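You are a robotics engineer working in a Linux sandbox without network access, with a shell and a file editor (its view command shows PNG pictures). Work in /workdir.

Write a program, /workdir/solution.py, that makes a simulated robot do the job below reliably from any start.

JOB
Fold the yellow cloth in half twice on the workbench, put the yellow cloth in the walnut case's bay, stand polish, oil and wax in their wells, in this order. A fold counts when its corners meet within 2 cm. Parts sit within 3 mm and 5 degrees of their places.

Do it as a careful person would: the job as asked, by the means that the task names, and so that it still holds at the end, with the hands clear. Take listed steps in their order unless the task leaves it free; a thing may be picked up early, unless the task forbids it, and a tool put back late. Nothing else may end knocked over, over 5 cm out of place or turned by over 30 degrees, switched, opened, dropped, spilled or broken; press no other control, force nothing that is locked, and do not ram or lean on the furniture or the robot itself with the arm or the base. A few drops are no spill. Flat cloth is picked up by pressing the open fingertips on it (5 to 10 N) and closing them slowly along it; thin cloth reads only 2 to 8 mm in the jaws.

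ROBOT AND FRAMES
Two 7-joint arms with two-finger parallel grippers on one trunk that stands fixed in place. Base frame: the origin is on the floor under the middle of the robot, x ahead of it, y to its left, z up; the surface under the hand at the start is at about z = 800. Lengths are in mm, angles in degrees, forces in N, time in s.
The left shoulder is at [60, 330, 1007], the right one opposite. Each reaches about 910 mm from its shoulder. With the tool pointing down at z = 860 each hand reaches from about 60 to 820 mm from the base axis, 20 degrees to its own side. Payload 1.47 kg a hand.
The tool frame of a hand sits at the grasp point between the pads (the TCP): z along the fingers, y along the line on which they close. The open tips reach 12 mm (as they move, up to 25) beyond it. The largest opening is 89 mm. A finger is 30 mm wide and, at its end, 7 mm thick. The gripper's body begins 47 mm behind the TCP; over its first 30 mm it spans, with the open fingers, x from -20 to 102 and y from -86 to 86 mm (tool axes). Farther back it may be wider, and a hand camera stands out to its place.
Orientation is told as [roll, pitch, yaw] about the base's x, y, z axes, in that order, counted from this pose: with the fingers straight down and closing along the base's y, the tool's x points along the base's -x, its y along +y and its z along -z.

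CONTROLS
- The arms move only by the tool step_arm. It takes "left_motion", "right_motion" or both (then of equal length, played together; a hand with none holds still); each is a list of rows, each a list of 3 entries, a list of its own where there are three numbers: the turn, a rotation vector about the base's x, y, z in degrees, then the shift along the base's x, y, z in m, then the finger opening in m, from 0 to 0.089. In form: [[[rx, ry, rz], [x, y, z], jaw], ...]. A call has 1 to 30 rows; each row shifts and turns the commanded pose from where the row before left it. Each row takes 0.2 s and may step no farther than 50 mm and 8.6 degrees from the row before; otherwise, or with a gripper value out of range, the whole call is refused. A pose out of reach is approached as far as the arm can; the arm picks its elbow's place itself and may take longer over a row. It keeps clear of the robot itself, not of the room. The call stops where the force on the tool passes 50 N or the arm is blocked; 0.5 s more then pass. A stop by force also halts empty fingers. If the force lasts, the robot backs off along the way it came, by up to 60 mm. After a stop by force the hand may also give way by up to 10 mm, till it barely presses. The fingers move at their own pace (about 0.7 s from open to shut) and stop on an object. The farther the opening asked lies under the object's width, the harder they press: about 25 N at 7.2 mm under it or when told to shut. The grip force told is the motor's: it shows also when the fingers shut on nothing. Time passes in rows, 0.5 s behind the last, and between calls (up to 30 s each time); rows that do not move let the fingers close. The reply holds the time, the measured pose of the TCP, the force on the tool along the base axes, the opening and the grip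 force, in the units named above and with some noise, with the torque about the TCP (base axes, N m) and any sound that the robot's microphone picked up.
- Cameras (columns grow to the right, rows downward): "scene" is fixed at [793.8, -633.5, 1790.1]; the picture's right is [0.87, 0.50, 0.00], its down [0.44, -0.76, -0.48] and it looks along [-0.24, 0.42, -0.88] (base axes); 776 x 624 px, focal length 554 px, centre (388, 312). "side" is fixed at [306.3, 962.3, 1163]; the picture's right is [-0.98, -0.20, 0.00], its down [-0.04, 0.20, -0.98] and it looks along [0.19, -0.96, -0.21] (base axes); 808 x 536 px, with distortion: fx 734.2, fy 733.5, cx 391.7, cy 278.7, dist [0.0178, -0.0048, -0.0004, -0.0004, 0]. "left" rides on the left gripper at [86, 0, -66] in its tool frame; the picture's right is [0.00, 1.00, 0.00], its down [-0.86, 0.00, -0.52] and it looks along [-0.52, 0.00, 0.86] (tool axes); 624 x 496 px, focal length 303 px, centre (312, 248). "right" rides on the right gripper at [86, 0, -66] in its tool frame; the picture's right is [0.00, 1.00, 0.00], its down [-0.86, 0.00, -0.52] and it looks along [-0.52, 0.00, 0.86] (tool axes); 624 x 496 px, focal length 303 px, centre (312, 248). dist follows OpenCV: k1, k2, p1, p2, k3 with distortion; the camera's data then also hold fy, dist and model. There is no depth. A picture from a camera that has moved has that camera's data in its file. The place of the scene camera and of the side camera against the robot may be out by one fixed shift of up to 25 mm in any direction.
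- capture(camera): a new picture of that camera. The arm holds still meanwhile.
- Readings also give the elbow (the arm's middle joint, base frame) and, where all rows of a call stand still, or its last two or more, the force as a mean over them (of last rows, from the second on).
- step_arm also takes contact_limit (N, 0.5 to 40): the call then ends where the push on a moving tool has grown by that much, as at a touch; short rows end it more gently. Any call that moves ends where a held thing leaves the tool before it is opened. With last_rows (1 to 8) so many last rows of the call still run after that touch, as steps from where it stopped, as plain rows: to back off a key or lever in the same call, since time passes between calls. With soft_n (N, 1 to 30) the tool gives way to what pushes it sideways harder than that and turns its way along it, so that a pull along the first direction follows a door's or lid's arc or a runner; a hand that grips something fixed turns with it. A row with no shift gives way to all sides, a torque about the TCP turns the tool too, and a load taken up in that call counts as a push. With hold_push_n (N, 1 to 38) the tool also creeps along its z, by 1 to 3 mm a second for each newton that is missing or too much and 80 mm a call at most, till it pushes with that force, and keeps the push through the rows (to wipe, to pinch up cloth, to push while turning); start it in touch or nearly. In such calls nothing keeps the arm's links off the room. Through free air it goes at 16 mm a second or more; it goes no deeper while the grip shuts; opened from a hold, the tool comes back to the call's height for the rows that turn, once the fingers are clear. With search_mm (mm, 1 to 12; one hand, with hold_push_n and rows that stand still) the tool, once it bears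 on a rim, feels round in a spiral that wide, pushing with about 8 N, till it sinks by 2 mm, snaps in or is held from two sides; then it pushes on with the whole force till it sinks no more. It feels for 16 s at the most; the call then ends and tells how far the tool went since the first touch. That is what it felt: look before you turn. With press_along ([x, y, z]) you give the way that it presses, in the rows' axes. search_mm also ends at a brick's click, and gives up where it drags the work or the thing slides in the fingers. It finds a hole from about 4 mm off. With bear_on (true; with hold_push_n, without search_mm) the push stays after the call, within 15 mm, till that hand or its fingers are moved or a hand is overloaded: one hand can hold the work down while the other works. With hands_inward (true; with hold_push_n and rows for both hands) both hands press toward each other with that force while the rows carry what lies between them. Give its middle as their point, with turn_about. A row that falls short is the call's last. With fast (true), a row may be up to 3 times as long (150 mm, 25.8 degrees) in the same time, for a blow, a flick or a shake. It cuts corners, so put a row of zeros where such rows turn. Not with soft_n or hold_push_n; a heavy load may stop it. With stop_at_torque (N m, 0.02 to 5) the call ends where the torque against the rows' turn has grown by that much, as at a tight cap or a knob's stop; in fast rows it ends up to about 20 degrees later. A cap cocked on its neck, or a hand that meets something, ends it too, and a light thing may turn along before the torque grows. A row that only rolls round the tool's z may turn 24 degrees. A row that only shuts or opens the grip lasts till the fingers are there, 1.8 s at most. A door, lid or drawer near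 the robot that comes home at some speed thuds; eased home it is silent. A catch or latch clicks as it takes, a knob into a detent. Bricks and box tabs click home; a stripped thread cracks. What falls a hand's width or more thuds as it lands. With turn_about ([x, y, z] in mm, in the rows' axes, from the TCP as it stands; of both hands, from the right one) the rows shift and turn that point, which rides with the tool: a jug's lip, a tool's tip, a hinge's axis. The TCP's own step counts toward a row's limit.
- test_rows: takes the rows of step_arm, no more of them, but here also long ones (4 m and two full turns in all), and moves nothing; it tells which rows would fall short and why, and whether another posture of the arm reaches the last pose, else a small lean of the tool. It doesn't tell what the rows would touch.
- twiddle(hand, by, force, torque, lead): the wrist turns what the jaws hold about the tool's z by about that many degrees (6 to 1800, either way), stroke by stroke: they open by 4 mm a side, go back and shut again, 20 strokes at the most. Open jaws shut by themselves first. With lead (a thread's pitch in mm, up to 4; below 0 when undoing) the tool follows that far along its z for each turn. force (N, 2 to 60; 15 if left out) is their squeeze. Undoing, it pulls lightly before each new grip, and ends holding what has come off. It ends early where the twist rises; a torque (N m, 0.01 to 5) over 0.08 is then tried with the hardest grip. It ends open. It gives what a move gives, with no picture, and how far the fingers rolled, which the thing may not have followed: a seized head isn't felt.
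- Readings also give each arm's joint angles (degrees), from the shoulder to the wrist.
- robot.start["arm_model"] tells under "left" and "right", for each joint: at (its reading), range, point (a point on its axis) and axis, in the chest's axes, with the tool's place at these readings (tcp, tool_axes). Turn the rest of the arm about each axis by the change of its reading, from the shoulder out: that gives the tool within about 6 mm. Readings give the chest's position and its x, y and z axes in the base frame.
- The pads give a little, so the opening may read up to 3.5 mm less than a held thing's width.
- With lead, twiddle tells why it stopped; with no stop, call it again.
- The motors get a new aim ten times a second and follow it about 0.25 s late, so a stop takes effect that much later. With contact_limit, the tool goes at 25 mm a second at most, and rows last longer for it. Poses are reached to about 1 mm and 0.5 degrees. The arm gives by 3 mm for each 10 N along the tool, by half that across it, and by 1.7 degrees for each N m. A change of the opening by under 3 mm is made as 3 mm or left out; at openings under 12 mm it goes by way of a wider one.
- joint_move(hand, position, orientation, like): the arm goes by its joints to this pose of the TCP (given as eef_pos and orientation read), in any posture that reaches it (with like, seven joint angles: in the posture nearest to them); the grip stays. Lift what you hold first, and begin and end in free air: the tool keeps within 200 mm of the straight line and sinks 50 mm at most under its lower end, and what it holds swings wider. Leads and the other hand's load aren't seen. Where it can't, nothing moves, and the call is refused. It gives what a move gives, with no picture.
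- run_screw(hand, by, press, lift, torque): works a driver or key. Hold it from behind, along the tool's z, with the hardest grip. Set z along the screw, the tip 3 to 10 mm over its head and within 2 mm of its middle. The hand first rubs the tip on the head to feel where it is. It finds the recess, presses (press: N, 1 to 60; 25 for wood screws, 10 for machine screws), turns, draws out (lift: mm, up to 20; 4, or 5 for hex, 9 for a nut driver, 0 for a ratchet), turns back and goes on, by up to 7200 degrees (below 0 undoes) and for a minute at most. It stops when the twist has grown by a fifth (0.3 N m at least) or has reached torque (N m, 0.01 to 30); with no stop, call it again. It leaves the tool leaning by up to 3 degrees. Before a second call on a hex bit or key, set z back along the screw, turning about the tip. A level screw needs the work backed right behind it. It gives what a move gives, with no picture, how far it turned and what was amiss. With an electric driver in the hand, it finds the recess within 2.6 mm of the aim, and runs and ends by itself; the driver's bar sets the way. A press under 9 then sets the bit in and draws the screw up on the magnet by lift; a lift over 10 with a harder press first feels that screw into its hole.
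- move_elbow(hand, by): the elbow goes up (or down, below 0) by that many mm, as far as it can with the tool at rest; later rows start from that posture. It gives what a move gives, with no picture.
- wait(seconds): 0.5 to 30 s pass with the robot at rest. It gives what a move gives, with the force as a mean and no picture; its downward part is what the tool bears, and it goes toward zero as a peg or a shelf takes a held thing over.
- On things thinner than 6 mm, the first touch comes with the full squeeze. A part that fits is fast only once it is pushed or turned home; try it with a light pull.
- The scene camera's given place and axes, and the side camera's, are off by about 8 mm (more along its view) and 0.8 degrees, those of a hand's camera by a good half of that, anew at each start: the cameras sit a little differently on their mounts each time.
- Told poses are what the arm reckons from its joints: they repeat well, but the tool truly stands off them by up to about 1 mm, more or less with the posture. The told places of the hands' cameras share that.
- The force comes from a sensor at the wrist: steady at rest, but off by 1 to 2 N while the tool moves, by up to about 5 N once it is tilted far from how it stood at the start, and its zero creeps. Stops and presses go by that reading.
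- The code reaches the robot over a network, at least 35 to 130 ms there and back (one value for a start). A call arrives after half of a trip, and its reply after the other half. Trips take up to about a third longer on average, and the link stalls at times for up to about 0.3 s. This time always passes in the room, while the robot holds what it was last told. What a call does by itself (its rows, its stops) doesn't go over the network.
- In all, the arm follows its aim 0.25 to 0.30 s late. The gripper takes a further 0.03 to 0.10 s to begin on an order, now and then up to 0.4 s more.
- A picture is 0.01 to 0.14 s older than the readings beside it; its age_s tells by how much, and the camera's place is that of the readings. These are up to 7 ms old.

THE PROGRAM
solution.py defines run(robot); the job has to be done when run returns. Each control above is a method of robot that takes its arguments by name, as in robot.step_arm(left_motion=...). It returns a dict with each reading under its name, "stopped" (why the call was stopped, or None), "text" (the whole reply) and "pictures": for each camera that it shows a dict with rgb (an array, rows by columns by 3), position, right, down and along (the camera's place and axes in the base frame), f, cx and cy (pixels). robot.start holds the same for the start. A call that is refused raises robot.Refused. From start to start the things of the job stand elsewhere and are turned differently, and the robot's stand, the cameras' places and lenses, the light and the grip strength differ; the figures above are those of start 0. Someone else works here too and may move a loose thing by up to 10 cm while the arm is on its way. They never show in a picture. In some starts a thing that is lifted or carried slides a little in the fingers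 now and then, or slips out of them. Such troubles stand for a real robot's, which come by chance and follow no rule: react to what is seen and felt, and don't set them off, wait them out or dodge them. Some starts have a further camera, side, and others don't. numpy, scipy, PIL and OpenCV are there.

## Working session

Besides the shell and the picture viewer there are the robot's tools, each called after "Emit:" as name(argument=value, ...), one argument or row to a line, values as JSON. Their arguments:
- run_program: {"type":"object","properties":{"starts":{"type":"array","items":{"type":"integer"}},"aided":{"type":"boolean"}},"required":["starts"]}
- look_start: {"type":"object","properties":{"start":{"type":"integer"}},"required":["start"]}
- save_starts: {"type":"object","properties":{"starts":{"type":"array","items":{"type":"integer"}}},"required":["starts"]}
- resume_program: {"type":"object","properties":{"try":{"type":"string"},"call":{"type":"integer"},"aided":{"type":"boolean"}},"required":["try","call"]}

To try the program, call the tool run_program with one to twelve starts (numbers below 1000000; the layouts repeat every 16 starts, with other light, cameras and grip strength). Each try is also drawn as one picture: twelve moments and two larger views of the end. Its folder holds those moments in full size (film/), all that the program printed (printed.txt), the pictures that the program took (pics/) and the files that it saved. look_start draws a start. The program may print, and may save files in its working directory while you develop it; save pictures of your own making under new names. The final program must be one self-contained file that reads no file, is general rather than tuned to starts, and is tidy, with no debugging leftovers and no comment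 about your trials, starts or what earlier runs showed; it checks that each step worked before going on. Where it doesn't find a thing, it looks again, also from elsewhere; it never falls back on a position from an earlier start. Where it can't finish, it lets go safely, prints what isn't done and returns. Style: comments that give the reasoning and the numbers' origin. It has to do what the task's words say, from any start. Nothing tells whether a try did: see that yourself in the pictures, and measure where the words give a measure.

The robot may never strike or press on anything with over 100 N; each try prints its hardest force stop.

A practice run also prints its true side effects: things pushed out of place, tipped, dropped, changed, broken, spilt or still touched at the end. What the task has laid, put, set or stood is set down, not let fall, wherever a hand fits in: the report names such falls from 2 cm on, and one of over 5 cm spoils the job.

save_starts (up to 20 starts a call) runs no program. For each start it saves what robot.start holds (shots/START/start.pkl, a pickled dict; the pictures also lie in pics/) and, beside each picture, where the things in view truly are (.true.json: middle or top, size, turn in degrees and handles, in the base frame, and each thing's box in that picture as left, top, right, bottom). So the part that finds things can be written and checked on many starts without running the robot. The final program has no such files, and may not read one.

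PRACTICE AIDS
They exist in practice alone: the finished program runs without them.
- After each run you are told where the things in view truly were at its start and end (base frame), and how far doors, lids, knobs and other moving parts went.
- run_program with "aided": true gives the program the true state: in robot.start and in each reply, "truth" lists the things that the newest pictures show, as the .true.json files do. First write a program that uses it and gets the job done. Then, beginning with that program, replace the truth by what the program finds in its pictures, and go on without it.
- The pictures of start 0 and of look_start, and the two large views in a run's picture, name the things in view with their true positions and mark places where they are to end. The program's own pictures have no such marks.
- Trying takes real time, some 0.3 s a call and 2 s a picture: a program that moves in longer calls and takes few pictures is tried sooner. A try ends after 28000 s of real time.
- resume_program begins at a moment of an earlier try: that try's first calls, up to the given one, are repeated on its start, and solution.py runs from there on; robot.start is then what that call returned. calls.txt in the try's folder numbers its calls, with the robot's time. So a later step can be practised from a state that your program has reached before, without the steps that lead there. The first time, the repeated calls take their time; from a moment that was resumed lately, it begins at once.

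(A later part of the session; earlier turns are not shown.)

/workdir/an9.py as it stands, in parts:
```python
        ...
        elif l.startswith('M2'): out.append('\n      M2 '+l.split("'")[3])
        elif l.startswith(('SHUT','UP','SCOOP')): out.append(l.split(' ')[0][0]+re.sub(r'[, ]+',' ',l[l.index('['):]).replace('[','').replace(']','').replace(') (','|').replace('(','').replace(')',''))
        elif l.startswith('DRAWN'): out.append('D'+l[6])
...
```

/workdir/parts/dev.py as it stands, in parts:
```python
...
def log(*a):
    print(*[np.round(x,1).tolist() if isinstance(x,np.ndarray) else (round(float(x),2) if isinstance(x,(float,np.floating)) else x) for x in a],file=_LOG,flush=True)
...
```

Emit:
run_program(
  starts=[208,209,210,211,212,213,215,217,218,220,222,223],
  aided=true,
)

```text
start 208: the program ran to its end; ended at 537 s after 222 calls; force stops 0; side effects: none; picture: runs/062_start208/film.png
truly, at the start (base frame, mm): yellow cloth middle [577.0, 200.0, 822.0], its own corners [[623.0, 234.0, 801.0], [542.0, 296.0, 801.0], [626.0, 258.0, 815.0], [552.0, 113.0, 805.0]], 21% lying open; workbench top [460.0, -80.0, 802.0], turned -90.0 degrees; walnut case's bay top [559.0, -274.0, 812.0], turned -92.0 degrees; walnut case middle [558.0, -314.0, 818.0], turned -92.0 degrees; guitar polish bottle middle [623.0, -512.0, 854.0], turned -89.0 degrees; fretboard oil bottle middle [548.0, -509.0, 846.0], turned -86.0 degrees; fret wax tin middle [473.0, -506.0, 822.0], turned -92.0 degrees; drill chuck middle [650.0, -850.0, 1132.0], turned to -0.2 degrees (shut 0.0, open 360.0); long hex key middle [699.0, -505.0, 814.0], turned -14.0 degrees; drill quill middle [650.0, -850.0, 1240.0], slid to 48.6 (shut 0.0, open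 60.0); plywood board middle [628.0, -851.0, 977.0], turned -90.0 degrees; grip mat middle [635.0, -865.0, 972.0], its own corners [[502.0, -660.0, 972.0], [502.0, -1061.0, 972.0], [710.0, -1073.0, 972.0], [800.0, -660.0, 972.0]], 100% lying open; steel threaded insert middle [704.0, -370.0, 810.0], turned -72.0 degrees
truly, at the end (base frame, mm): yellow cloth middle [476.0, 88.0, 807.0], its own corners [[480.0, 210.0, 801.0], [413.0, 71.0, 801.0], [453.0, -104.0, 818.0], [350.0, 148.0, 801.0]], 48% lying open; workbench top [460.0, -80.0, 802.0], turned -90.0 degrees; walnut case's bay top [560.0, -274.0, 812.0], turned -92.0 degrees; walnut case middle [558.0, -314.0, 818.0], turned -92.0 degrees; guitar polish bottle middle [624.0, -512.0, 854.0], turned -89.0 degrees; fretboard oil bottle middle [549.0, -509.0, 846.0], turned -86.0 degrees; fret wax tin middle [474.0, -506.0, 822.0], turned -92.0 degrees; vise jaw middle [208.0, 530.0, 858.0], slid to 80.0 (shut 0.0, open 90.0); vise handle middle [121.0, 530.0, 840.0], turned to 7200.0 degrees (shut 0.0, open 8100.0); oil bottle cap middle [620.0, 620.0, 943.0], turned -80.0 degrees; finishing oil bottle middle [620.0, 620.0, 874.0], turned -80.0 degrees
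truly, parts that move: drill chuck turns from 0 (shut) to 360 (open) degrees: -0.2 at the start, -0.2 to -0.2 on the way, -0.2 at the end; drill quill slides from 0 (shut) to 60 (open) mm: 48.6 at the start, 48.6 to 48.6 on the way, 48.6 at the end; left bench drawer slides from 0 (shut) to 340 (open) mm: 0 at the start, 0 to 0 on the way, 0 at the end; vise jaw slides from 0 (shut) to 90 (open) mm: 80 at the start, 80 to 80 on the way, 80 at the end; right bench drawer slides from 0 (shut) to 340 (open) mm: 0 at the start, 0 to 0 on the way, 0 at the end; vise handle turns from 0 (shut) to 8100 (open) degrees: 7200 at the start, 7200 to 7200 on the way, 7200 at the end

start 209: the program ran to its end; ended at 546 s after 232 calls; force stops 0; side effects: none; picture: runs/062_start209/film.png
truly, at the start (base frame, mm): yellow cloth middle [592.0, 291.0, 824.0], its own corners [[634.0, 300.0, 801.0], [585.0, 385.0, 801.0], [659.0, 342.0, 801.0], [552.0, 189.0, 804.0]], 22% lying open; workbench top [460.0, -30.0, 802.0], turned -90.0 degrees; walnut case's bay top [563.0, -225.0, 812.0], turned -93.0 degrees; walnut case middle [561.0, -265.0, 818.0], turned -93.0 degrees; guitar polish bottle middle [625.0, -463.0, 854.0], turned -89.0 degrees; fretboard oil bottle middle [550.0, -459.0, 846.0], turned -86.0 degrees; fret wax tin middle [475.0, -456.0, 822.0], turned -93.0 degrees; black neck bolt middle [749.0, 67.0, 840.0], turned -101.0 degrees; cardboard sheet middle [625.0, -187.0, 802.0], turned -92.0 degrees; plywood board middle [628.0, -801.0, 977.0], turned -91.0 degrees; mahogany trial block middle [749.0, 67.0, 818.0], turned -101.0 degrees; grip mat middle [635.0, -815.0, 972.0], its own corners [[502.0, -610.0, 972.0], [502.0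, -1011.0, 972.0], [710.0, -1024.0, 972.0], [800.0, -610.0, 972.0]], 100% lying open; drill press table middle [645.0, -806.0, 954.0], slid to 0.0 (shut 0.0, open 40.0); drill chuck middle [650.0, -800.0, 1132.0], turned to -0.2 degrees (shut 0.0, open 360.0); pencil middle [766.0, -104.0, 808.0], turned -85.0 degrees; drill quill middle [650.0, -800.0, 1240.0], slid to 48.6 (shut 0.0, open 60.0)
truly, at the end (base frame, mm): yellow cloth middle [401.0, 78.0, 804.0], its own corners [[536.0, 237.0, 801.0], [242.0, 210.0, 801.0], [271.0, -84.0, 803.0], [554.0, -41.0, 810.0]], 93% lying open; workbench top [460.0, -30.0, 802.0], turned -90.0 degrees; walnut case's bay top [564.0, -225.0, 812.0], turned -93.0 degrees; walnut case middle [562.0, -265.0, 818.0], turned -93.0 degrees; guitar polish bottle middle [626.0, -463.0, 854.0], turned -89.0 degrees; fretboard oil bottle middle [551.0, -460.0, 846.0], turned -86.0 degrees; fret wax tin middle [476.0, -456.0, 822.0], turned -93.0 degrees; vise jaw middle [208.0, 580.0, 858.0], slid to 80.0 (shut 0.0, open 90.0); vise handle middle [121.0, 580.0, 840.0], turned to 7200.0 degrees (shut 0.0, open 8100.0); oil bottle cap middle [620.0, 670.0, 943.0], turned -80.0 degrees; finishing oil bottle middle [620.0, 670.0, 874.0], turned -80.0 degrees
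truly, parts that move: drill press table slides from 0 (shut) to 40 (open) mm: 0 at the start, 0 to 0 on the way, 0 at the end; drill chuck turns from 0 (shut) to 360 (open) degrees: -0.2 at the start, -0.2 to -0.2 on the way, -0.2 at the end; drill quill slides from 0 (shut) to 60 (open) mm: 48.6 at the start, 48.6 to 48.6 on the way, 48.6 at the end; vise jaw slides from 0 (shut) to 90 (open) mm: 80 at the start, 80 to 80 on the way, 80 at the end; vise handle turns from 0 (shut) to 8100 (open) degrees: 7200 at the start, 7200 to 7200 on the way, 7200 at the end

start 210: the program ran to its end; ended at 606 s after 251 calls; force stops 0; side effects: none; picture: runs/062_start210/film.png
truly, at the start (base frame, mm): yellow cloth middle [652.0, 329.0, 820.0], its own corners [[688.0, 338.0, 801.0], [626.0, 420.0, 801.0], [705.0, 352.0, 801.0], [667.0, 214.0, 805.0]], 21% lying open; workbench top [510.0, 20.0, 802.0], turned -90.0 degrees; walnut case's bay top [622.0, -185.0, 812.0], turned -91.0 degrees; walnut case middle [621.0, -225.0, 818.0], turned -91.0 degrees; guitar polish bottle middle [691.0, -420.0, 854.0], turned -87.0 degrees; fretboard oil bottle middle [616.0, -419.0, 846.0], turned -84.0 degrees; fret wax tin middle [541.0, -418.0, 822.0], turned -91.0 degrees; plywood board middle [678.0, -751.0, 977.0], turned -91.0 degrees; grip mat middle [685.0, -765.0, 972.0], its own corners [[552.0, -560.0, 972.0], [552.0, -961.0, 972.0], [760.0, -974.0, 972.0], [850.0, -560.0, 972.0]], 100% lying open; drill press table middle [695.0, -757.0, 954.0], slid to 0.0 (shut 0.0, open 40.0); drill chuck middle [700.0, -750.0, 1132.0], turned to -0.2 degrees (shut 0.0, open 360.0)
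truly, at the end (base frame, mm): yellow cloth middle [391.0, 3.0, 803.0], its own corners [[326.0, 71.0, 801.0], [322.0, 71.0, 801.0], [320.0, 73.0, 809.0], [325.0, 73.0, 809.0]], 25% lying open; workbench top [510.0, 20.0, 802.0], turned -90.0 degrees; walnut case's bay top [622.0, -184.0, 812.0], turned -91.0 degrees; walnut case middle [621.0, -224.0, 818.0], turned -91.0 degrees; guitar polish bottle middle [692.0, -420.0, 854.0], turned -87.0 degrees; fretboard oil bottle middle [617.0, -419.0, 846.0], turned -84.0 degrees; fret wax tin middle [542.0, -418.0, 822.0], turned -91.0 degrees; vise jaw middle [258.0, 630.0, 858.0], slid to 80.0 (shut 0.0, open 90.0); vise handle middle [171.0, 630.0, 840.0], turned to 7200.0 degrees (shut 0.0, open 8100.0); left bench drawer middle [472.0, 250.0, 678.0], slid to 0.0 (shut 0.0, open 340.0)
truly, parts that move: drill press table slides from 0 (shut) to 40 (open) mm: 0 at the start, 0 to 0 on the way, 0 at the end; drill chuck turns from 0 (shut) to 360 (open) degrees: -0.2 at the start, -0.2 to -0.2 on the way, -0.2 at the end; drill quill slides from 0 (shut) to 60 (open) mm: 48.6 at the start, 48.6 to 48.6 on the way, 48.6 at the end; left bench drawer slides from 0 (shut) to 340 (open) mm: 0 at the start, 0 to 0 on the way, 0 at the end; right bench drawer slides from 0 (shut) to 340 (open) mm: 0 at the start, 0 to 0 on the way, 0 at the end; vise jaw slides from 0 (shut) to 90 (open) mm: 80 at the start, 80 to 80 on the way, 80 at the end; vise handle turns from 0 (shut) to 8100 (open) degrees: 7200 at the start, 7200 to 7200 on the way, 7200 at the end

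start 211: the program ran to its end; ended at 530 s after 234 calls; force stops 0; side effects: none; picture: runs/062_start211/film.png
truly, at the start (base frame, mm): yellow cloth middle [605.0, 319.0, 820.0], its own corners [[644.0, 340.0, 801.0], [573.0, 413.0, 801.0], [623.0, 360.0, 827.0], [622.0, 197.0, 804.0]], 23% lying open; workbench top [460.0, 20.0, 802.0], turned -90.0 degrees; walnut case's bay top [579.0, -184.0, 812.0], turned -90.0 degrees; walnut case middle [579.0, -224.0, 818.0], turned -90.0 degrees; guitar polish bottle middle [653.0, -419.0, 854.0], turned -86.0 degrees; fretboard oil bottle middle [578.0, -420.0, 846.0], turned -83.0 degrees; fret wax tin middle [503.0, -420.0, 822.0], turned -90.0 degrees; plywood board middle [628.0, -751.0, 977.0], turned -91.0 degrees; grip mat middle [635.0, -765.0, 972.0], its own corners [[502.0, -560.0, 972.0], [502.0, -961.0, 972.0], [710.0, -974.0, 972.0], [800.0, -560.0, 972.0]], 100% lying open; drill chuck middle [650.0, -750.0, 1132.0], turned to -0.2 degrees (shut 0.0, open 360.0); drill press table middle [645.0, -756.0, 954.0], slid to 0.0 (shut 0.0, open 40.0); drill quill middle [650.0, -750.0, 1240.0], slid to 48.6 (shut 0.0, open 60.0)
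truly, at the end (base frame, mm): yellow cloth middle [472.0, 118.0, 809.0], its own corners [[538.0, 20.0, 810.0], [288.0, 48.0, 808.0], [562.0, 14.0, 805.0], [542.0, 267.0, 830.0]], 44% lying open; workbench top [460.0, 20.0, 802.0], turned -90.0 degrees; walnut case's bay top [579.0, -184.0, 812.0], turned -90.0 degrees; walnut case middle [580.0, -224.0, 818.0], turned -90.0 degrees; guitar polish bottle middle [654.0, -419.0, 854.0], turned -86.0 degrees; fretboard oil bottle middle [579.0, -419.0, 846.0], turned -83.0 degrees; fret wax tin middle [504.0, -420.0, 822.0], turned -90.0 degrees; vise jaw middle [208.0, 630.0, 858.0], slid to 80.0 (shut 0.0, open 90.0); vise handle middle [121.0, 630.0, 840.0], turned to 7200.0 degrees (shut 0.0, open 8100.0); finishing oil bottle middle [620.0, 720.0, 874.0], turned -80.0 degrees
truly, parts that move: drill chuck turns from 0 (shut) to 360 (open) degrees: -0.2 at the start, -0.2 to -0.2 on the way, -0.2 at the end; drill press table slides from 0 (shut) to 40 (open) mm: 0 at the start, 0 to 0 on the way, 0 at the end; drill quill slides from 0 (shut) to 60 (open) mm: 48.6 at the start, 48.6 to 48.6 on the way, 48.6 at the end; vise jaw slides from 0 (shut) to 90 (open) mm: 80 at the start, 80 to 80 on the way, 80 at the end; vise handle turns from 0 (shut) to 8100 (open) degrees: 7200 at the start, 7200 to 7200 on the way, 7200 at the end

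start 212: the program ran to its end; ended at 533 s after 236 calls; force stops 0; side effects: none; picture: runs/062_start212/film.png
truly, at the start (base frame, mm): yellow cloth middle [609.0, 487.0, 821.0], its own corners [[653.0, 499.0, 801.0], [613.0, 612.0, 801.0], [661.0, 513.0, 827.0], [551.0, 401.0, 801.0]], 21% lying open; workbench top [510.0, 170.0, 802.0], turned -90.0 degrees; walnut case's bay top [617.0, -36.0, 812.0], turned -89.0 degrees; walnut case middle [618.0, -76.0, 818.0], turned -89.0 degrees; guitar polish bottle middle [695.0, -270.0, 854.0], turned -85.0 degrees; fretboard oil bottle middle [620.0, -271.0, 846.0], turned -82.0 degrees; fret wax tin middle [545.0, -273.0, 822.0], turned -89.0 degrees; drill chuck middle [700.0, -600.0, 1132.0], turned to -0.2 degrees (shut 0.0, open 360.0); plywood board middle [678.0, -601.0, 977.0], turned -90.0 degrees; grip mat middle [685.0, -615.0, 972.0], its own corners [[552.0, -410.0, 972.0], [552.0, -811.0, 972.0], [760.0, -823.0, 972.0], [850.0, -410.0, 972.0]], 100% lying open; drill press table middle [695.0, -606.0, 954.0], slid to 0.0 (shut 0.0, open 40.0); drill quill middle [700.0, -600.0, 1240.0], slid to 48.6 (shut 0.0, open 60.0); guitar neck middle [702.0, -863.0, 996.0], turned -90.0 degrees
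truly, at the end (base frame, mm): yellow cloth middle [465.0, 372.0, 809.0], its own corners [[465.0, 517.0, 826.0], [452.0, 351.0, 801.0], [369.0, 280.0, 801.0], [494.0, 462.0, 815.0]], 33% lying open; workbench top [510.0, 170.0, 802.0], turned -90.0 degrees; walnut case's bay top [618.0, -36.0, 812.0], turned -89.0 degrees; walnut case middle [619.0, -76.0, 818.0], turned -89.0 degrees; guitar polish bottle middle [695.0, -270.0, 854.0], turned -85.0 degrees; fretboard oil bottle middle [620.0, -271.0, 846.0], turned -82.0 degrees; fret wax tin middle [545.0, -273.0, 822.0], turned -89.0 degrees; vise jaw middle [258.0, 780.0, 858.0], slid to 80.0 (shut 0.0, open 90.0); vise handle middle [171.0, 780.0, 840.0], turned to 7200.0 degrees (shut 0.0, open 8100.0); oil bottle cap middle [670.0, 870.0, 943.0], turned -80.0 degrees
truly, parts that move: drill chuck turns from 0 (shut) to 360 (open) degrees: -0.2 at the start, -0.2 to -0.2 on the way, -0.2 at the end; drill press table slides from 0 (shut) to 40 (open) mm: 0 at the start, 0 to 0 on the way, 0 at the end; drill quill slides from 0 (shut) to 60 (open) mm: 48.6 at the start, 48.6 to 48.6 on the way, 48.6 at the end; right bench drawer slides from 0 (shut) to 340 (open) mm: 0 at the start, 0 to 0 on the way, 0 at the end; left bench drawer slides from 0 (shut) to 340 (open) mm: 0 at the start, 0 to 0 on the way, 0 at the end; vise jaw slides from 0 (shut) to 90 (open) mm: 80 at the start, 80 to 80 on the way, 80 at the end; vise handle turns from 0 (shut) to 8100 (open) degrees: 7200 at the start, 7200 to 7200 on the way, 7200 at the end

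start 213: the program ran to its end; ended at 596 s after 241 calls; force stops 0; side effects: none; picture: runs/062_start213/film.png
truly, at the start (base frame, mm): yellow cloth middle [668.0, 200.0, 817.0], its own corners [[698.0, 209.0, 801.0], [650.0, 285.0, 801.0], [712.0, 264.0, 805.0], [630.0, 133.0, 811.0]], 22% lying open; workbench top [510.0, -130.0, 802.0], turned -90.0 degrees; walnut case's bay top [622.0, -310.0, 812.0], turned -91.0 degrees; walnut case middle [621.0, -350.0, 818.0], turned -91.0 degrees; guitar polish bottle middle [693.0, -546.0, 854.0], turned -87.0 degrees; fretboard oil bottle middle [618.0, -545.0, 846.0], turned -84.0 degrees; fret wax tin middle [543.0, -544.0, 822.0], turned -91.0 degrees; black neck bolt middle [797.0, -12.0, 840.0], turned -99.0 degrees; mahogany trial block middle [797.0, -12.0, 818.0], turned -99.0 degrees; cardboard sheet middle [683.0, -271.0, 802.0], turned -90.0 degrees
truly, at the end (base frame, mm): yellow cloth middle [420.0, 87.0, 814.0], its own corners [[452.0, 63.0, 801.0], [357.0, 139.0, 801.0], [308.0, 149.0, 801.0], [418.0, 55.0, 801.0]], 23% lying open; workbench top [510.0, -130.0, 802.0], turned -90.0 degrees; walnut case's bay top [622.0, -310.0, 812.0], turned -91.0 degrees; walnut case middle [622.0, -350.0, 818.0], turned -91.0 degrees; guitar polish bottle middle [693.0, -546.0, 854.0], turned -87.0 degrees; fretboard oil bottle middle [618.0, -545.0, 846.0], turned -84.0 degrees; fret wax tin middle [543.0, -544.0, 822.0], turned -91.0 degrees; vise jaw middle [258.0, 480.0, 858.0], slid to 80.0 (shut 0.0, open 90.0); vise handle middle [171.0, 480.0, 840.0], turned to 7200.0 degrees (shut 0.0, open 8100.0); finishing oil bottle middle [670.0, 570.0, 874.0], turned -80.0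 degrees
truly, parts that move: vise jaw slides from 0 (shut) to 90 (open) mm: 80 at the start, 80 to 80 on the way, 80 at the end; vise handle turns from 0 (shut) to 8100 (open) degrees: 7200 at the start, 7200 to 7200 on the way, 7200 at the end

start 215: the program ran to its end; ended at 521 s after 216 calls; force stops 0; side effects: none; picture: runs/062_start215/film.png
truly, at the start (base frame, mm): yellow cloth middle [602.0, 224.0, 819.0], its own corners [[644.0, 247.0, 801.0], [580.0, 339.0, 801.0], [634.0, 304.0, 816.0], [589.0, 80.0, 804.0]], 26% lying open; workbench top [510.0, -80.0, 802.0], turned -90.0 degrees; walnut case's bay top [617.0, -268.0, 812.0], turned -91.0 degrees; walnut case middle [617.0, -308.0, 818.0], turned -91.0 degrees; guitar polish bottle middle [687.0, -504.0, 854.0], turned -87.0 degrees; fretboard oil bottle middle [612.0, -503.0, 846.0], turned -84.0 degrees; fret wax tin middle [537.0, -502.0, 822.0], turned -91.0 degrees; cardboard sheet middle [679.0, -228.0, 802.0], turned -90.0 degrees; right bench drawer middle [472.0, -430.0, 678.0], slid to 0.0 (shut 0.0, open 340.0); black neck bolt middle [794.0, 30.0, 840.0], turned -99.0 degrees; steel threaded insert middle [764.0, -360.0, 810.0], turned -71.0 degrees; mahogany trial block middle [794.0, 30.0, 818.0], turned -99.0 degrees; left bench drawer middle [472.0, 150.0, 678.0], slid to 0.0 (shut 0.0, open 340.0)
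truly, at the end (base frame, mm): yellow cloth middle [427.0, 43.0, 809.0], its own corners [[306.0, 134.0, 801.0], [346.0, -20.0, 801.0], [452.0, 3.0, 801.0], [591.0, 111.0, 804.0]], 44% lying open; workbench top [510.0, -80.0, 802.0], turned -90.0 degrees; walnut case's bay top [617.0, -268.0, 812.0], turned -91.0 degrees; walnut case middle [617.0, -308.0, 818.0], turned -91.0 degrees; guitar polish bottle middle [687.0, -504.0, 854.0], turned -87.0 degrees; fretboard oil bottle middle [612.0, -503.0, 846.0], turned -84.0 degrees; fret wax tin middle [537.0, -502.0, 822.0], turned -91.0 degrees; vise jaw middle [258.0, 530.0, 858.0], slid to 80.0 (shut 0.0, open 90.0); vise handle middle [171.0, 530.0, 840.0], turned to 7200.0 degrees (shut 0.0, open 8100.0); oil bottle cap middle [670.0, 620.0, 943.0], turned -80.0 degrees
truly, parts that move: right bench drawer slides from 0 (shut) to 340 (open) mm: 0 at the start, 0 to 0 on the way, 0 at the end; left bench drawer slides from 0 (shut) to 340 (open) mm: 0 at the start, 0 to 0 on the way, 0 at the end; vise jaw slides from 0 (shut) to 90 (open) mm: 80 at the start, 80 to 80 on the way, 80 at the end; vise handle turns from 0 (shut) to 8100 (open) degrees: 7200 at the start, 7200 to 7200 on the way, 7200 at the end

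start 217: the program ran to its end; ended at 545 s after 227 calls; force stops 0; side effects: none; picture: runs/062_start217/film.png
truly, at the start (base frame, mm): yellow cloth middle [680.0, 196.0, 823.0], its own corners [[731.0, 216.0, 801.0], [655.0, 312.0, 801.0], [735.0, 246.0, 824.0], [640.0, 72.0, 805.0]], 21% lying open; workbench top [560.0, -130.0, 802.0], turned -90.0 degrees; walnut case's bay top [659.0, -322.0, 812.0], turned -92.0 degrees; walnut case middle [657.0, -362.0, 818.0], turned -92.0 degrees; guitar polish bottle middle [724.0, -559.0, 854.0], turned -88.0 degrees; fretboard oil bottle middle [649.0, -557.0, 846.0], turned -85.0 degrees; fret wax tin middle [574.0, -554.0, 822.0], turned -92.0 degrees; right bench drawer middle [522.0, -480.0, 678.0], slid to 0.0 (shut 0.0, open 340.0); cardboard sheet middle [721.0, -284.0, 802.0], turned -91.0 degrees; steel threaded insert middle [804.0, -416.0, 810.0], turned -72.0 degrees
truly, at the end (base frame, mm): yellow cloth middle [548.0, -9.0, 806.0], its own corners [[428.0, -167.0, 801.0], [419.0, 111.0, 816.0], [621.0, 147.0, 801.0], [592.0, -144.0, 804.0]], 76% lying open; workbench top [560.0, -130.0, 802.0], turned -90.0 degrees; walnut case's bay top [659.0, -322.0, 812.0], turned -92.0 degrees; walnut case middle [658.0, -362.0, 818.0], turned -92.0 degrees; guitar polish bottle middle [725.0, -559.0, 854.0], turned -88.0 degrees; fretboard oil bottle middle [650.0, -557.0, 846.0], turned -85.0 degrees; fret wax tin middle [575.0, -554.0, 822.0], turned -92.0 degrees; vise jaw middle [308.0, 480.0, 858.0], slid to 80.0 (shut 0.0, open 90.0); vise handle middle [221.0, 480.0, 840.0], turned to 7200.0 degrees (shut 0.0, open 8100.0)
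truly, parts that move: right bench drawer slides from 0 (shut) to 340 (open) mm: 0 at the start, 0 to 0 on the way, 0 at the end; vise jaw slides from 0 (shut) to 90 (open) mm: 80 at the start, 80 to 80 on the way, 80 at the end; vise handle turns from 0 (shut) to 8100 (open) degrees: 7200 at the start, 7200 to 7200 on the way, 7200 at the end

start 218: the program ran to its end; ended at 729 s after 336 calls; force stops 0; side effects: none; picture: runs/062_start218/film.png
truly, at the start (base frame, mm): yellow cloth middle [561.0, 266.0, 823.0], its own corners [[610.0, 275.0, 801.0], [569.0, 387.0, 801.0], [623.0, 303.0, 808.0], [513.0, 222.0, 801.0]], 22% lying open; workbench top [460.0, -30.0, 802.0], turned -90.0 degrees; walnut case's bay top [572.0, -240.0, 812.0], turned -90.0 degrees; walnut case middle [572.0, -280.0, 818.0], turned -90.0 degrees; guitar polish bottle middle [645.0, -475.0, 854.0], turned -87.0 degrees; fretboard oil bottle middle [570.0, -475.0, 846.0], turned -84.0 degrees; fret wax tin middle [495.0, -475.0, 822.0], turned -90.0 degrees
truly, at the end (base frame, mm): yellow cloth middle [561.0, -228.0, 815.0], its own corners [[491.0, -157.0, 813.0], [494.0, -156.0, 813.0], [497.0, -159.0, 812.0], [494.0, -161.0, 815.0]], 26% lying open; workbench top [460.0, -30.0, 802.0], turned -90.0 degrees; walnut case's bay top [573.0, -240.0, 812.0], turned -90.0 degrees; walnut case middle [572.0, -280.0, 818.0], turned -90.0 degrees; guitar polish bottle middle [640.0, -381.0, 862.0], turned -87.0 degrees; fretboard oil bottle middle [582.0, -380.0, 854.0], turned -84.0 degrees; fret wax tin middle [511.0, -379.0, 830.0], turned -150.0 degrees; cardboard sheet middle [634.0, -200.0, 802.0], turned -90.0 degrees; steel threaded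 insert middle [720.0, -330.0, 810.0], turned -70.0 degrees; long hex key middle [721.0, -466.0, 814.0], turned -12.0 degrees; brass threaded insert middle [751.0, -246.0, 810.0], turned -70.0 degrees
truly, parts that move: left bench drawer slides from 0 (shut) to 340 (open) mm: 0 at the start, 0 to 0 on the way, 0 at the end; right bench drawer slides from 0 (shut) to 340 (open) mm: 0 at the start, 0 to 0 on the way, 0 at the end; vise jaw slides from 0 (shut) to 90 (open) mm: 80 at the start, 80 to 80 on the way, 80 at the end; vise handle turns from 0 (shut) to 8100 (open) degrees: 7200 at the start, 7200 to 7200 on the way, 7200 at the end; drill press table slides from 0 (shut) to 40 (open) mm: 0 at the start, 0 to 0 on the way, 0 at the end; drill chuck turns from 0 (shut) to 360 (open) degrees: -0.2 at the start, -0.2 to -0.2 on the way, -0.2 at the end; drill quill slides from 0 (shut) to 60 (open) mm: 48.6 at the start, 48.6 to 48.6 on the way, 48.6 at the end

start 220: the program ran to its end; ended at 568 s after 250 calls; force stops 0; side effects: none; picture: runs/062_start220/film.png
truly, at the start (base frame, mm): yellow cloth middle [585.0, 186.0, 826.0], its own corners [[636.0, 189.0, 801.0], [589.0, 273.0, 801.0], [632.0, 197.0, 840.0], [557.0, 75.0, 805.0]], 20% lying open; workbench top [460.0, -130.0, 802.0], turned -90.0 degrees; walnut case's bay top [570.0, -317.0, 812.0], turned -91.0 degrees; walnut case middle [570.0, -357.0, 818.0], turned -91.0 degrees; guitar polish bottle middle [641.0, -553.0, 854.0], turned -87.0 degrees; fretboard oil bottle middle [566.0, -552.0, 846.0], turned -84.0 degrees; fret wax tin middle [491.0, -551.0, 822.0], turned -91.0 degrees
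truly, at the end (base frame, mm): yellow cloth middle [558.0, -307.0, 816.0], its own corners [[499.0, -232.0, 813.0], [493.0, -236.0, 814.0], [495.0, -234.0, 818.0], [496.0, -238.0, 824.0]], 25% lying open; workbench top [460.0, -130.0, 802.0], turned -90.0 degrees; walnut case's bay top [570.0, -317.0, 812.0], turned -91.0 degrees; walnut case middle [570.0, -357.0, 818.0], turned -91.0 degrees; guitar polish bottle middle [637.0, -458.0, 862.0], turned -87.0 degrees; fretboard oil bottle middle [579.0, -457.0, 854.0], turned -84.0 degrees; fret wax tin middle [508.0, -456.0, 830.0], turned -151.0 degrees; cardboard sheet middle [632.0, -278.0, 802.0], turned -90.0 degrees; steel threaded insert middle [717.0, -409.0, 810.0], turned -71.0 degrees; vise jaw middle [208.0, 480.0, 858.0], slid to 80.0 (shut 0.0, open 90.0); long hex key middle [717.0, -545.0, 814.0], turned -13.0 degrees; brass threaded insert middle [748.0, -324.0, 810.0], turned -71.0 degrees; vise handle middle [121.0, 480.0, 840.0], turned to 7200.0 degrees (shut 0.0, open 8100.0); left bench drawer middle [422.0, 100.0, 678.0], slid to 0.0 (shut 0.0, open 340.0); right bench drawer middle [421.0, -480.0, 678.0], slid to 0.0 (shut 0.0, open 340.0)
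truly, parts that move: vise jaw slides from 0 (shut) to 90 (open) mm: 80 at the start, 80 to 80 on the way, 80 at the end; vise handle turns from 0 (shut) to 8100 (open) degrees: 7200 at the start, 7200 to 7200 on the way, 7200 at the end; left bench drawer slides from 0 (shut) to 340 (open) mm: 0 at the start, 0 to 0 on the way, 0 at the end; right bench drawer slides from 0 (shut) to 340 (open) mm: 0 at the start, 0 to 0 on the way, 0 at the end; drill press table slides from 0 (shut) to 40 (open) mm: 0 at the start, 0 to 0 on the way, 0 at the end; drill chuck turns from 0 (shut) to 360 (open) degrees: -0.2 at the start, -0.2 to -0.2 on the way, -0.2 at the end

start 222: the program ran to its end; ended at 547 s after 221 calls; force stops 0; side effects: none; picture: runs/062_start222/film.png
truly, at the start (base frame, mm): yellow cloth middle [618.0, 313.0, 825.0], its own corners [[671.0, 320.0, 801.0], [614.0, 402.0, 801.0], [674.0, 351.0, 827.0], [574.0, 215.0, 806.0]], 19% lying open; workbench top [510.0, 20.0, 802.0], turned -90.0 degrees; walnut case's bay top [604.0, -192.0, 812.0], turned -93.0 degrees; walnut case middle [602.0, -232.0, 818.0], turned -93.0 degrees; guitar polish bottle middle [666.0, -430.0, 854.0], turned -89.0 degrees; fretboard oil bottle middle [592.0, -427.0, 846.0], turned -86.0 degrees; fret wax tin middle [517.0, -424.0, 822.0], turned -93.0 degrees; drill chuck middle [700.0, -750.0, 1132.0], turned to -0.2 degrees (shut 0.0, open 360.0); plywood board middle [678.0, -751.0, 977.0], turned -91.0 degrees; drill quill middle [700.0, -750.0, 1240.0], slid to 48.6 (shut 0.0, open 60.0); grip mat middle [685.0, -765.0, 972.0], its own corners [[552.0, -560.0, 972.0], [552.0, -961.0, 972.0], [760.0, -974.0, 972.0], [850.0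, -560.0, 972.0]], 100% lying open; left bench drawer middle [472.0, 250.0, 678.0], slid to 0.0 (shut 0.0, open 340.0); drill press table middle [695.0, -757.0, 954.0], slid to 0.0 (shut 0.0, open 40.0)
truly, at the end (base frame, mm): yellow cloth middle [372.0, 122.0, 803.0], its own corners [[470.0, 261.0, 801.0], [382.0, 258.0, 801.0], [403.0, -10.0, 802.0], [459.0, -26.0, 801.0]], 59% lying open; workbench top [510.0, 20.0, 802.0], turned -90.0 degrees; walnut case's bay top [604.0, -192.0, 812.0], turned -93.0 degrees; walnut case middle [603.0, -232.0, 818.0], turned -93.0 degrees; guitar polish bottle middle [667.0, -431.0, 854.0], turned -89.0 degrees; fretboard oil bottle middle [592.0, -427.0, 846.0], turned -86.0 degrees; fret wax tin middle [517.0, -424.0, 822.0], turned -93.0 degrees; vise jaw middle [258.0, 630.0, 858.0], slid to 80.0 (shut 0.0, open 90.0); vise handle middle [171.0, 630.0, 840.0], turned to 7200.0 degrees (shut 0.0, open 8100.0)
truly, parts that move: drill chuck turns from 0 (shut) to 360 (open) degrees: -0.2 at the start, -0.2 to -0.2 on the way, -0.2 at the end; drill quill slides from 0 (shut) to 60 (open) mm: 48.6 at the start, 48.6 to 48.6 on the way, 48.6 at the end; left bench drawer slides from 0 (shut) to 340 (open) mm: 0 at the start, 0 to 0 on the way, 0 at the end; drill press table slides from 0 (shut) to 40 (open) mm: 0 at the start, 0 to 0 on the way, 0 at the end; right bench drawer slides from 0 (shut) to 340 (open) mm: 0 at the start, 0 to 0 on the way, 0 at the end; vise jaw slides from 0 (shut) to 90 (open) mm: 80 at the start, 80 to 80 on the way, 80 at the end; vise handle turns from 0 (shut) to 8100 (open) degrees: 7200 at the start, 7200 to 7200 on the way, 7200 at the end

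start 223: the program ran to its end; ended at 534 s after 230 calls; force stops 0; side effects: none; picture: runs/062_start223/film.png
truly, at the start (base frame, mm): yellow cloth middle [593.0, 286.0, 818.0], its own corners [[627.0, 301.0, 801.0], [558.0, 373.0, 801.0], [647.0, 325.0, 804.0], [567.0, 175.0, 808.0]], 20% lying open; workbench top [460.0, -30.0, 802.0], turned -90.0 degrees; walnut case's bay top [558.0, -211.0, 812.0], turned -92.0 degrees; walnut case middle [557.0, -251.0, 818.0], turned -92.0 degrees; guitar polish bottle middle [625.0, -448.0, 854.0], turned -88.0 degrees; fretboard oil bottle middle [550.0, -446.0, 846.0], turned -85.0 degrees; fret wax tin middle [475.0, -444.0, 822.0], turned -92.0 degrees; cardboard sheet middle [620.0, -173.0, 802.0], turned -91.0 degrees
truly, at the end (base frame, mm): yellow cloth middle [344.0, 130.0, 804.0], its own corners [[236.0, -35.0, 801.0], [230.0, 227.0, 813.0], [445.0, 291.0, 801.0], [506.0, 13.0, 810.0]], 81% lying open; workbench top [460.0, -30.0, 802.0], turned -90.0 degrees; walnut case's bay top [559.0, -211.0, 812.0], turned -92.0 degrees; walnut case middle [558.0, -251.0, 818.0], turned -92.0 degrees; guitar polish bottle middle [625.0, -448.0, 854.0], turned -88.0 degrees; fretboard oil bottle middle [550.0, -446.0, 846.0], turned -85.0 degrees; fret wax tin middle [475.0, -444.0, 822.0], turned -92.0 degrees; vise jaw middle [208.0, 580.0, 858.0], slid to 80.0 (shut 0.0, open 90.0); vise handle middle [121.0, 580.0, 840.0], turned to 7200.0 degrees (shut 0.0, open 8100.0); oil bottle cap middle [620.0, 670.0, 943.0], turned -80.0 degrees; finishing oil bottle middle [620.0, 670.0, 874.0], turned -80.0 degrees
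truly, parts that move: left bench drawer slides from 0 (shut) to 340 (open) mm: 0 at the start, 0 to 0 on the way, 0 at the end; right bench drawer slides from 0 (shut) to 340 (open) mm: 0 at the start, 0 to 0 on the way, 0 at the end; vise jaw slides from 0 (shut) to 90 (open) mm: 80 at the start, 80 to 80 on the way, 80 at the end; vise handle turns from 0 (shut) to 8100 (open) degrees: 7200 at the start, 7200 to 7200 on the way, 7200 at the end
```

```bash
cd /workdir && sed -i "s/('SHUT','UP','SCOOP')/('SHUT','UP','SCOOP','LIP')/" an9.py && python3 an9.py 062 | cut -c1-190
```

```text
208 
   t346 S1 [287 144 299 143] [3 1 1 0] [0 1 7 7] 0 g(3,-6)(3,8) 
      M2 4,43 U3.3 3|3.3 6 S2 [142 145 147 147] [3 0 0 1] [3 3 5 3] 0 G16 top21 
        NEATEN L2.0 25|2.3 25 S2 [144 142 148 150] [2 0 1 1] [2 3 4 5] 2 G12 top16 
        CARRY L2.6 10|2.3 26 DT STOWED S2 [145 148 155 148] [4 3 1 0] [1 6 12 7] -4 G22 top30 REJEC TAKEO
209 
   t175 S1 [287 143 296 146] [4 1 1 0] [0 2 5 6] 0 g(-1,-3)(2,4) 
      M2 4,46 U3.6 4|4.1 6 S2 [145 149 146 145] [1 0 0 0] [1 6 2 3] -2 G13 top14 
        NEATEN L3.1 9|2.9 21 S2 [144 148 147 144] [1 0 0 0] [0 3 3 2] 0 G5 top13 
        CARRY L3.6 6|2.4 21 DT STOWED S2 [143 147 147 141] [2 1 0 2] [2 4 2 4] -5 G9 top27 TAKEO
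210 
   t152 S1 [287 144 300 142] [2 0 0 0] [1 0 3 7] -1 g(7,-16)(0,9) REJEC 
        NEATEN 
   t306 S1 [291 143 299 145] [2 0 2 1] [1 0 7 4] 0 g(-4,-10)(9,6) 
      M2 4,46 U2.0 27|2.4 27 S2 [132 170 154 156] [1 2 20 18] [0 5 24 11] -2 G109 top25 REJEC 
        NEATEN 
   t524 S1 [287 144 296 142] [1 0 2 0] [2 1 3 7] 0 g(5,-10)(-9,8) 
      M2 8,46 U2.8 28|3.6 7 S2 [141 145 148 150] [1 3 0 0] [4 8 1 3] -3 G10 top16 
        NEATEN L0.0 0|2.4 28
211 
212 
   t157 S1 [287 144 293 144] [1 1 2 6] [10 1 4 3] 1 g(0,-1)(4,0) 
      M2 4,46 U4.3 5|3.6 6 S2 [141 148 146 147] [1 1 0 0] [0 4 2 5] -1 G15 top21 
        NEATEN L2.3 19|2.6 20 S2 [147 146 145 146] [1 1 0 0] [0 6 1 5] 0 G5 top13 
        CARRY L0.0 0|2.6 19 
   t445 S1 [292 145 297 143] [1 1 1 0] [2 0 4 7] 0 g(4,-7)(2,5) 
      M2 4,46 U2.3 3|3.3 2 S2 [137 201 174 165] [38 38 40 11] [8 5 62 12] 2 G110 top31 REJEC 
        NEATEN
213 
   t176 S1 [287 146 295 144] [3 0 3 0] [0 0 7 4] 0 g(2,-4)(-3,4) 
      M2 4,43 U3.9 4|2.8 24 S2 [140 149 153 146] [1 2 0 0] [0 5 3 6] -2 G14 top20 REJEC 
        NEATEN L2.1 24|2.8 24 S2 [145 140 149 148] [1 3 0 0] [2 3 2 2] 2 G10 top23 
        CARRY L2.8 9|0.0 19 
   t435 S1 [289 146 296 143] [2 0 3 0] [0 0 5 5] 0 g(0,-10)(1,5) 
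      M2 8,43 U3.7 3|2.3 3 S2 [140 148 147 139] [6 0 1 2] [11 3 4 5] -6 G11 top23 
        NEATEN L3.2 6|2.8 24 S2 [141 149 147 134] [4 1 0 4] [9 4 3 4] 0 G16 top27 
        CARRY L1.6 8|2.8 24 DT STOWED S2 [141 174 170 131] [17 23 25 14] [9 3 32 11] 0 G41 top37 REJEC TAKEO
215 
   t176 S1 [288 148 299 135] [1 0 3 1] [2 2 11 4] -2 g(-1,-8)(10,11) REJEC 
        NEATEN 
   t285 S1 [293 142 309 142] [2 1 2 0] [0 8 13 9] 0 g(10,-18)(11,17) REJEC 
        NEATEN 
   t387 S1 [293 145 297 145] [1 0 2 0] [0 1 5 4] 0 g(0,-4)(6,8) 
      M2 8,43 U1.6 24|4.0 3 S2 [141 161 157 165] [11 38 18 29] [0 12 18 19] 2 G74 top26 REJEC 
        NEATEN L2.5 8|2.5 6 S2 [137 132 235 221] [41 41 19 32] [3 4 2 69] -2 G160 top22 REJEC 
        CARRY
217 
   t199 S1 [291 145 294 144] [2 1 1 0] [0 0 4 6] 0 g(-6,-13)(-1,1) 
      M2 8,43 U3.1 4|3.7 6 S2 [144 143 150 150] [1 2 0 0] [2 7 2 7] 0 G17 top17 
        NEATEN L3.1 7|2.5 25 S2 [144 144 149 147] [0 1 1 0] [0 4 4 3] 1 G16 top14 
        CARRY L1.9 25|1.6 25 DT STOWED S2 [147 145 148 146] [0 3 1 1] [1 5 4 3] -4 G19 top27 TAKEO
218 
   t139 S1 [288 138 297 148] [1 0 2 0] [2 0 5 6] 0 g(2,-7)(1,12) 
      M2 8,43 U3.2 4|1.7 26 S2 [134 160 152 137] [13 1 10 4] [13 7 8 5] -12 G27 top29 REJEC 
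        NEATEN L3.2 9|2.0 4 S2 [146 162 159 117] [3 1 12 29] [5 7 12 1] -8 G20 top25 REJEC 
        CARRY 
   t314 S1 [287 145 300 143] [2 1 2 0] [2 0 9 8] 0 g(6,-7)(-1,5) 
      M2 8,43 U2.0 25|3.5 5 S2 [138 167 162 157] [3 39 20 3] [3 5 24 17] 0 G75 top22 REJEC 
        NEATEN 
   t548 S1 [289 145 290 143] [3 0 1 1] [1 0 4 5] -1 g(-1,-3)(-1,7) 
      M2 8,43 U4.1 5|3.5 7 S2 [140 149 147 147] [0 1 0 0] [1 2 3 2] -1 G15 top17 
        NEATEN L3.2 7|2.3 25 S2 [143 145 146 148] [0 0 0 0] [1 1 2 2] 1 G7 top13 
        CARRY L3.2 7|2.0 5 DT STOWED S2 [145 144 146 147] [1 0 0 2] [2 3 3 2] 0 G6 top27 DONE
220 
   t371 S1 [291 143 294 145] [2 4 1 0] [0 12 5 6] 0 g(0,-1)(-2,1) 
      M2 4,46 U4.0 3|2.0 20 S2 [140 150 160 147] [6 0 0 10] [8 3 4 14] 0 G16 top27 REJEC 
        NEATEN L3.5 5|2.5 21 S2 [139 149 150 141] [1 1 1 1] [8 1 5 5] 3 G11 top21 
        CARRY L3.2 4|1.5 20 DT STOWED S2 [140 147 145 145] [1 0 1 5] [10 0 4 1] -5 G12 top34 DONE
222 
   t194 S1 [289 142 294 146] [3 0 1 1] [0 2 5 5] 0 g(1,-3)(4,8) 
      M2 8,43 U2.1 27|3.9 4 S2 [134 196 174 155] [39 42 38 39] [1 5 49 12] -3 G95 top26 REJEC 
        NEATEN 
   t374 S1 [287 141 295 146] [3 2 2 2] [1 8 7 7] 0 g(0,0)(1,0) 
      M2 8,43 U2.8 10|3.7 7 S2 [140 149 151 146] [2 2 1 0] [0 10 4 3] -2 G16 top22 
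        NEATEN L2.1 27|2.3 28 S2 [145 142 152 149] [1 1 0 2] [2 10 3 5] 1 G15 top25 
        CARRY L2.8 6|0.5 0
223 
   t159 S1 [290 144 291 143] [2 1 2 1] [0 2 7 3] 0 g(1,-1)(1,3) 
      M2 4,43 U2.7 7|2.7 28 S2 [140 147 152 146] [1 1 0 0] [0 5 7 4] -3 G21 top18 
        NEATEN L3.2 7|2.4 27 S2 [144 146 147 146] [1 0 0 0] [0 4 1 4] 0 G9 top14 
        CARRY L2.4 27|2.4 27 DT STOWED S2 [143 146 147 145] [1 0 0 0] [1 3 3 3] -2 G6 top25 TAKEO
```

```bash
cd /workdir && python3 - <<'E'
import glob,re
# widths right after closing: M2 and lip
for d in sorted(glob.glob('runs/062_*')):
    L=[l for l in open(d+'/log.txt').read().split('\n')]
    for i,l in enumerate(L):
        if l.startswith(('UP','LIP')):
            f=lambda s:' '.join(re.findall(r'w[\d.]+ g\d+',s))
            z=lambda s:' '.join(x for x in re.findall(r'\[[\d.-]+, [\d.-]+, ([\d.]+)\] \[',s))
            F=lambda s:' '.join(re.findall(r'F\[[\d.-]+, [\d.-]+, ([\d.-]+)\]',s))
            print(d[-3:],l[:3],L[i-2].split()[0],'shut',f(L[i-2]),'z',z(L[i-2]),'F',F(L[i-3]),'>',F(L[i-2]),'| up',f(L[i-1]))
E
cat lab.py | head -30
```

```text
208 UP  #159 shut w3.6 g4 w3.3 g6 z 828.7 828.7 F 7.5 7.9 > 6.7 8.7 | up w3.3 g4 w3.3 g6
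208 LIP #169 shut w2.0 g26 w2.3 g26 z 834.6 832.8 F 0.2 -0.1 > 1.1 0.2 | up w2.0 g26 w2.3 g26
208 LIP #181 shut w3.3 g11 w2.3 g26 z 833.5 832.2 F -0.1 0.1 > 0.5 2.1 | up w2.6 g11 w2.3 g26
209 UP  #90 shut w3.6 g5 w4.1 g7 z 829.3 828.7 F 7.9 8.5 > 9.3 7.5 | up w3.6 g4 w4.1 g7
209 LIP #100 shut w3.1 g9 w2.9 g21 z 833.8 831.4 F 0.0 0.3 > 0.3 0.9 | up w3.1 g10 w2.9 g21
209 LIP #111 shut w3.6 g7 w2.4 g21 z 834.0 832.4 F -0.2 0.3 > 1.3 1.0 | up w3.6 g7 w2.4 g21
210 UP  #147 shut w2.0 g28 w5.2 g5 z 828.4 828.6 F 9.1 9.1 > 7.1 8.4 | up w2.0 g28 w2.4 g28
210 UP  #238 shut w3.6 g28 w3.6 g8 z 830.1 828.4 F 8.3 8.9 > 9.2 10.0 | up w2.8 g28 w3.6 g7
210 LIP #246 shut w0.0 g0 w2.4 g28 z 833.5 831.2 F 0.0 0.5 > -0.4 1.0 | up w0.0 g0 w2.4 g28
212 UP  #89 shut w4.3 g6 w3.6 g6 z 828.9 828.7 F 8.1 8.1 > 10.4 7.8 | up w4.3 g5 w3.6 g6
212 LIP #98 shut w2.6 g20 w2.6 g20 z 832.5 831.9 F 0.2 0.2 > 0.3 1.5 | up w2.3 g20 w2.6 g20
212 LIP #110 shut w0.0 g0 w2.6 g20 z 832.8 832.1 F -0.2 0.2 > 0.0 0.7 | up w0.0 g0 w2.6 g19
212 UP  #217 shut w2.3 g4 w4.3 g5 z 828.8 828.8 F 8.7 8.0 > 9.3 7.6 | up w2.3 g3 w3.3 g3
213 UP  #94 shut w3.9 g5 w2.8 g25 z 828.8 828.8 F 7.7 8.8 > 8.1 8.3 | up w3.9 g4 w2.8 g25
213 LIP #103 shut w2.1 g25 w2.8 g25 z 834.1 832.5 F 0.0 0.2 > 0.6 0.3 | up w2.1 g25 w2.8 g25
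213 LIP #114 shut w2.8 g10 w0.0 g20 z 833.3 832.1 F 0.3 0.1 > -0.2 0.0 | up w2.8 g9 w0.0 g20
213 UP  #198 shut w3.7 g3 w2.8 g4 z 829.0 828.7 F 7.9 8.4 > 8.7 8.0 | up w3.7 g3 w2.3 g4
213 LIP #207 shut w3.7 g6 w2.8 g25 z 833.4 833.4 F -0.2 -0.1 > 0.6 0.2 | up w3.2 g6 w2.8 g25
213 LIP #219 shut w1.6 g9 w2.8 g25 z 833.4 833.3 F -0.3 -0.3 > -0.1 2.6 | up w1.6 g9 w2.8 g24
215 UP  #180 shut w1.6 g24 w4.3 g4 z 829.1 828.5 F 6.7 8.8 > 9.7 8.2 | up w1.6 g24 w4.0 g3
215 LIP #189 shut w2.5 g8 w3.7 g8 z 833.6 833.7 F 0.1 -0.9 > 0.9 1.8 | up w2.5 g8 w2.5 g6
217 UP  #104 shut w3.1 g4 w3.7 g6 z 829.8 829.3 F 6.9 8.9 > 9.8 9.5 | up w3.1 g4 w3.7 g6
217 LIP #112 shut w3.1 g7 w2.5 g26 z 833.7 832.3 F 0.4 -0.2 > 1.7 -0.1 | up w3.1 g8 w2.5 g26
217 LIP #124 shut w1.9 g26 w1.9 g26 z 833.8 834.8 F 0.7 -0.5 > 2.3 4.4 | up w1.9 g26 w1.6 g26
218 UP  #86 shut w4.1 g7 w1.7 g26 z 829.2 829.0 F 9.2 8.5 > 7.9 7.3 | up w3.2 g4 w1.7 g26
218 LIP #96 shut w3.2 g10 w2.3 g5 z 833.3 832.6 F 0.0 0.0 > 2.0 2.2 | up w3.2 g10 w2.0 g5
218 UP  #162 shut w4.1 g3 w3.5 g5 z 828.7 829.0 F 7.6 7.2 > 9.0 8.3 | up w2.0 g26 w3.5 g5
218 UP  #264 shut w4.9 g8 w3.5 g8 z 829.0 829.1 F 6.7 8.4 > 6.3 7.8 | up w4.1 g6 w3.5 g8
218 LIP #272 shut w4.1 g9 w2.3 g26 z 833.4 832.3 F 0.4 -0.1 > 2.8 0.0 | up w3.2 g7 w2.3 g26
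218 LIP #284 shut w3.2 g9 w3.2 g9 z 835.3 834.0 F 0.4 -0.1 > 3.9 3.7 | up w3.2 g8 w2.0 g6
220 UP  #175 shut w4.5 g4 w5.2 g3 z 829.7 829.5 F 6.9 7.7 > 9.4 9.6 | up w4.0 g3 w2.0 g21
220 LIP #185 shut w4.0 g6 w2.8 g21 z 832.6 832.8 F 0.7 -0.1 > 3.1 2.7 | up w3.5 g5 w2.5 g21
220 LIP #197 shut w3.5 g6 w1.5 g20 z 834.3 831.9 F 0.5 0.4 > 3.8 0.7 | up w3.2 g5 w1.5 g21
222 UP  #97 shut w3.7 g6 w4.4 g4 z 829.7 829.4 F 8.1 8.5 > 8.9 7.8 | up w2.1 g28 w3.9 g4
222 UP  #170 shut w2.8 g11 w3.7 g8 z 829.7 829.4 F 10.1 9.6 > 10.3 8.1 | up w2.8 g10 w3.7 g7
222 LIP #178 shut w2.1 g28 w2.8 g28 z 833.3 832.0 F -0.3 -0.7 > -0.1 -0.4 | up w2.1 g28 w2.3 g28
222 LIP #190 shut w2.8 g7 w0.5 g0 z 834.0 832.2 F -0.3 -0.7 > 1.9 -0.6 | up w2.8 g6 w0.5 g0
223 UP  #89 shut w2.7 g7 w2.7 g28 z 828.6 828.3 F 8.0 8.0 > 5.7 9.2 | up w2.7 g7 w2.7 g28
223 LIP #98 shut w3.2 g8 w2.4 g28 z 833.1 832.0 F 0.0 0.3 > 0.9 0.7 | up w3.2 g8 w2.4 g28
223 LIP #110 shut w2.4 g28 w2.4 g28 z 834.1 832.5 F 0.1 0.2 > 2.4 2.4 | up w2.4 g28 w2.4 g28
import sys,glob,re,cv2,numpy as np,mont
def shots(d):
    """list of (file, preceding tags, following lines)"""
    L=open(d+'/log.txt').read().split('\n'); out=[]; k=0; tag=''; cap=None
    for i,l in enumerate(L):
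        if ' cap ' in l: cap=l
        if l.startswith(('FOLD1','FOLD2','NEATEN','SMOOTHED','PRESSED','STOWED','CARRY','TAKEOUT','AGAIN','REJECT','ROUND','SMOOTHING','TUG')): tag=l.split()[0]
        if l.startswith('  dist'):
            out.append((d+'/L%02d.png'%k,tag,L[i+1],cap)); k+=1; tag=''
    return out
if __name__=='__main__':
    run,tags,cols,sc=sys.argv[1],sys.argv[2].split(','),int(sys.argv[3]),float(sys.argv[4]); crop=int(sys.argv[5])
    ims=[];lab=[]
    for d in sorted(glob.glob(f'runs/{run}_*')):
        if len(sys.argv)>6 and d.split('start')[1] not in sys.argv[6:]: continue
        for f,tag,nxt,cap in shots(d):
            if tag in tags:
                im=cv2.imread(f); ims.append(im[crop:431-crop,crop:431-crop]); lab.append(d[-3:]+'.'+f[-6:-4]+tag[0])
    mont.mont(ims,cols,'v/a.png',sc,lab)
```

```bash
cd /workdir && python3 lab.py 062 FOLD2,STOWED 8 0.95 110 208 209 210 212 213 217 218 220 222 223
```

```text
(no output)
```

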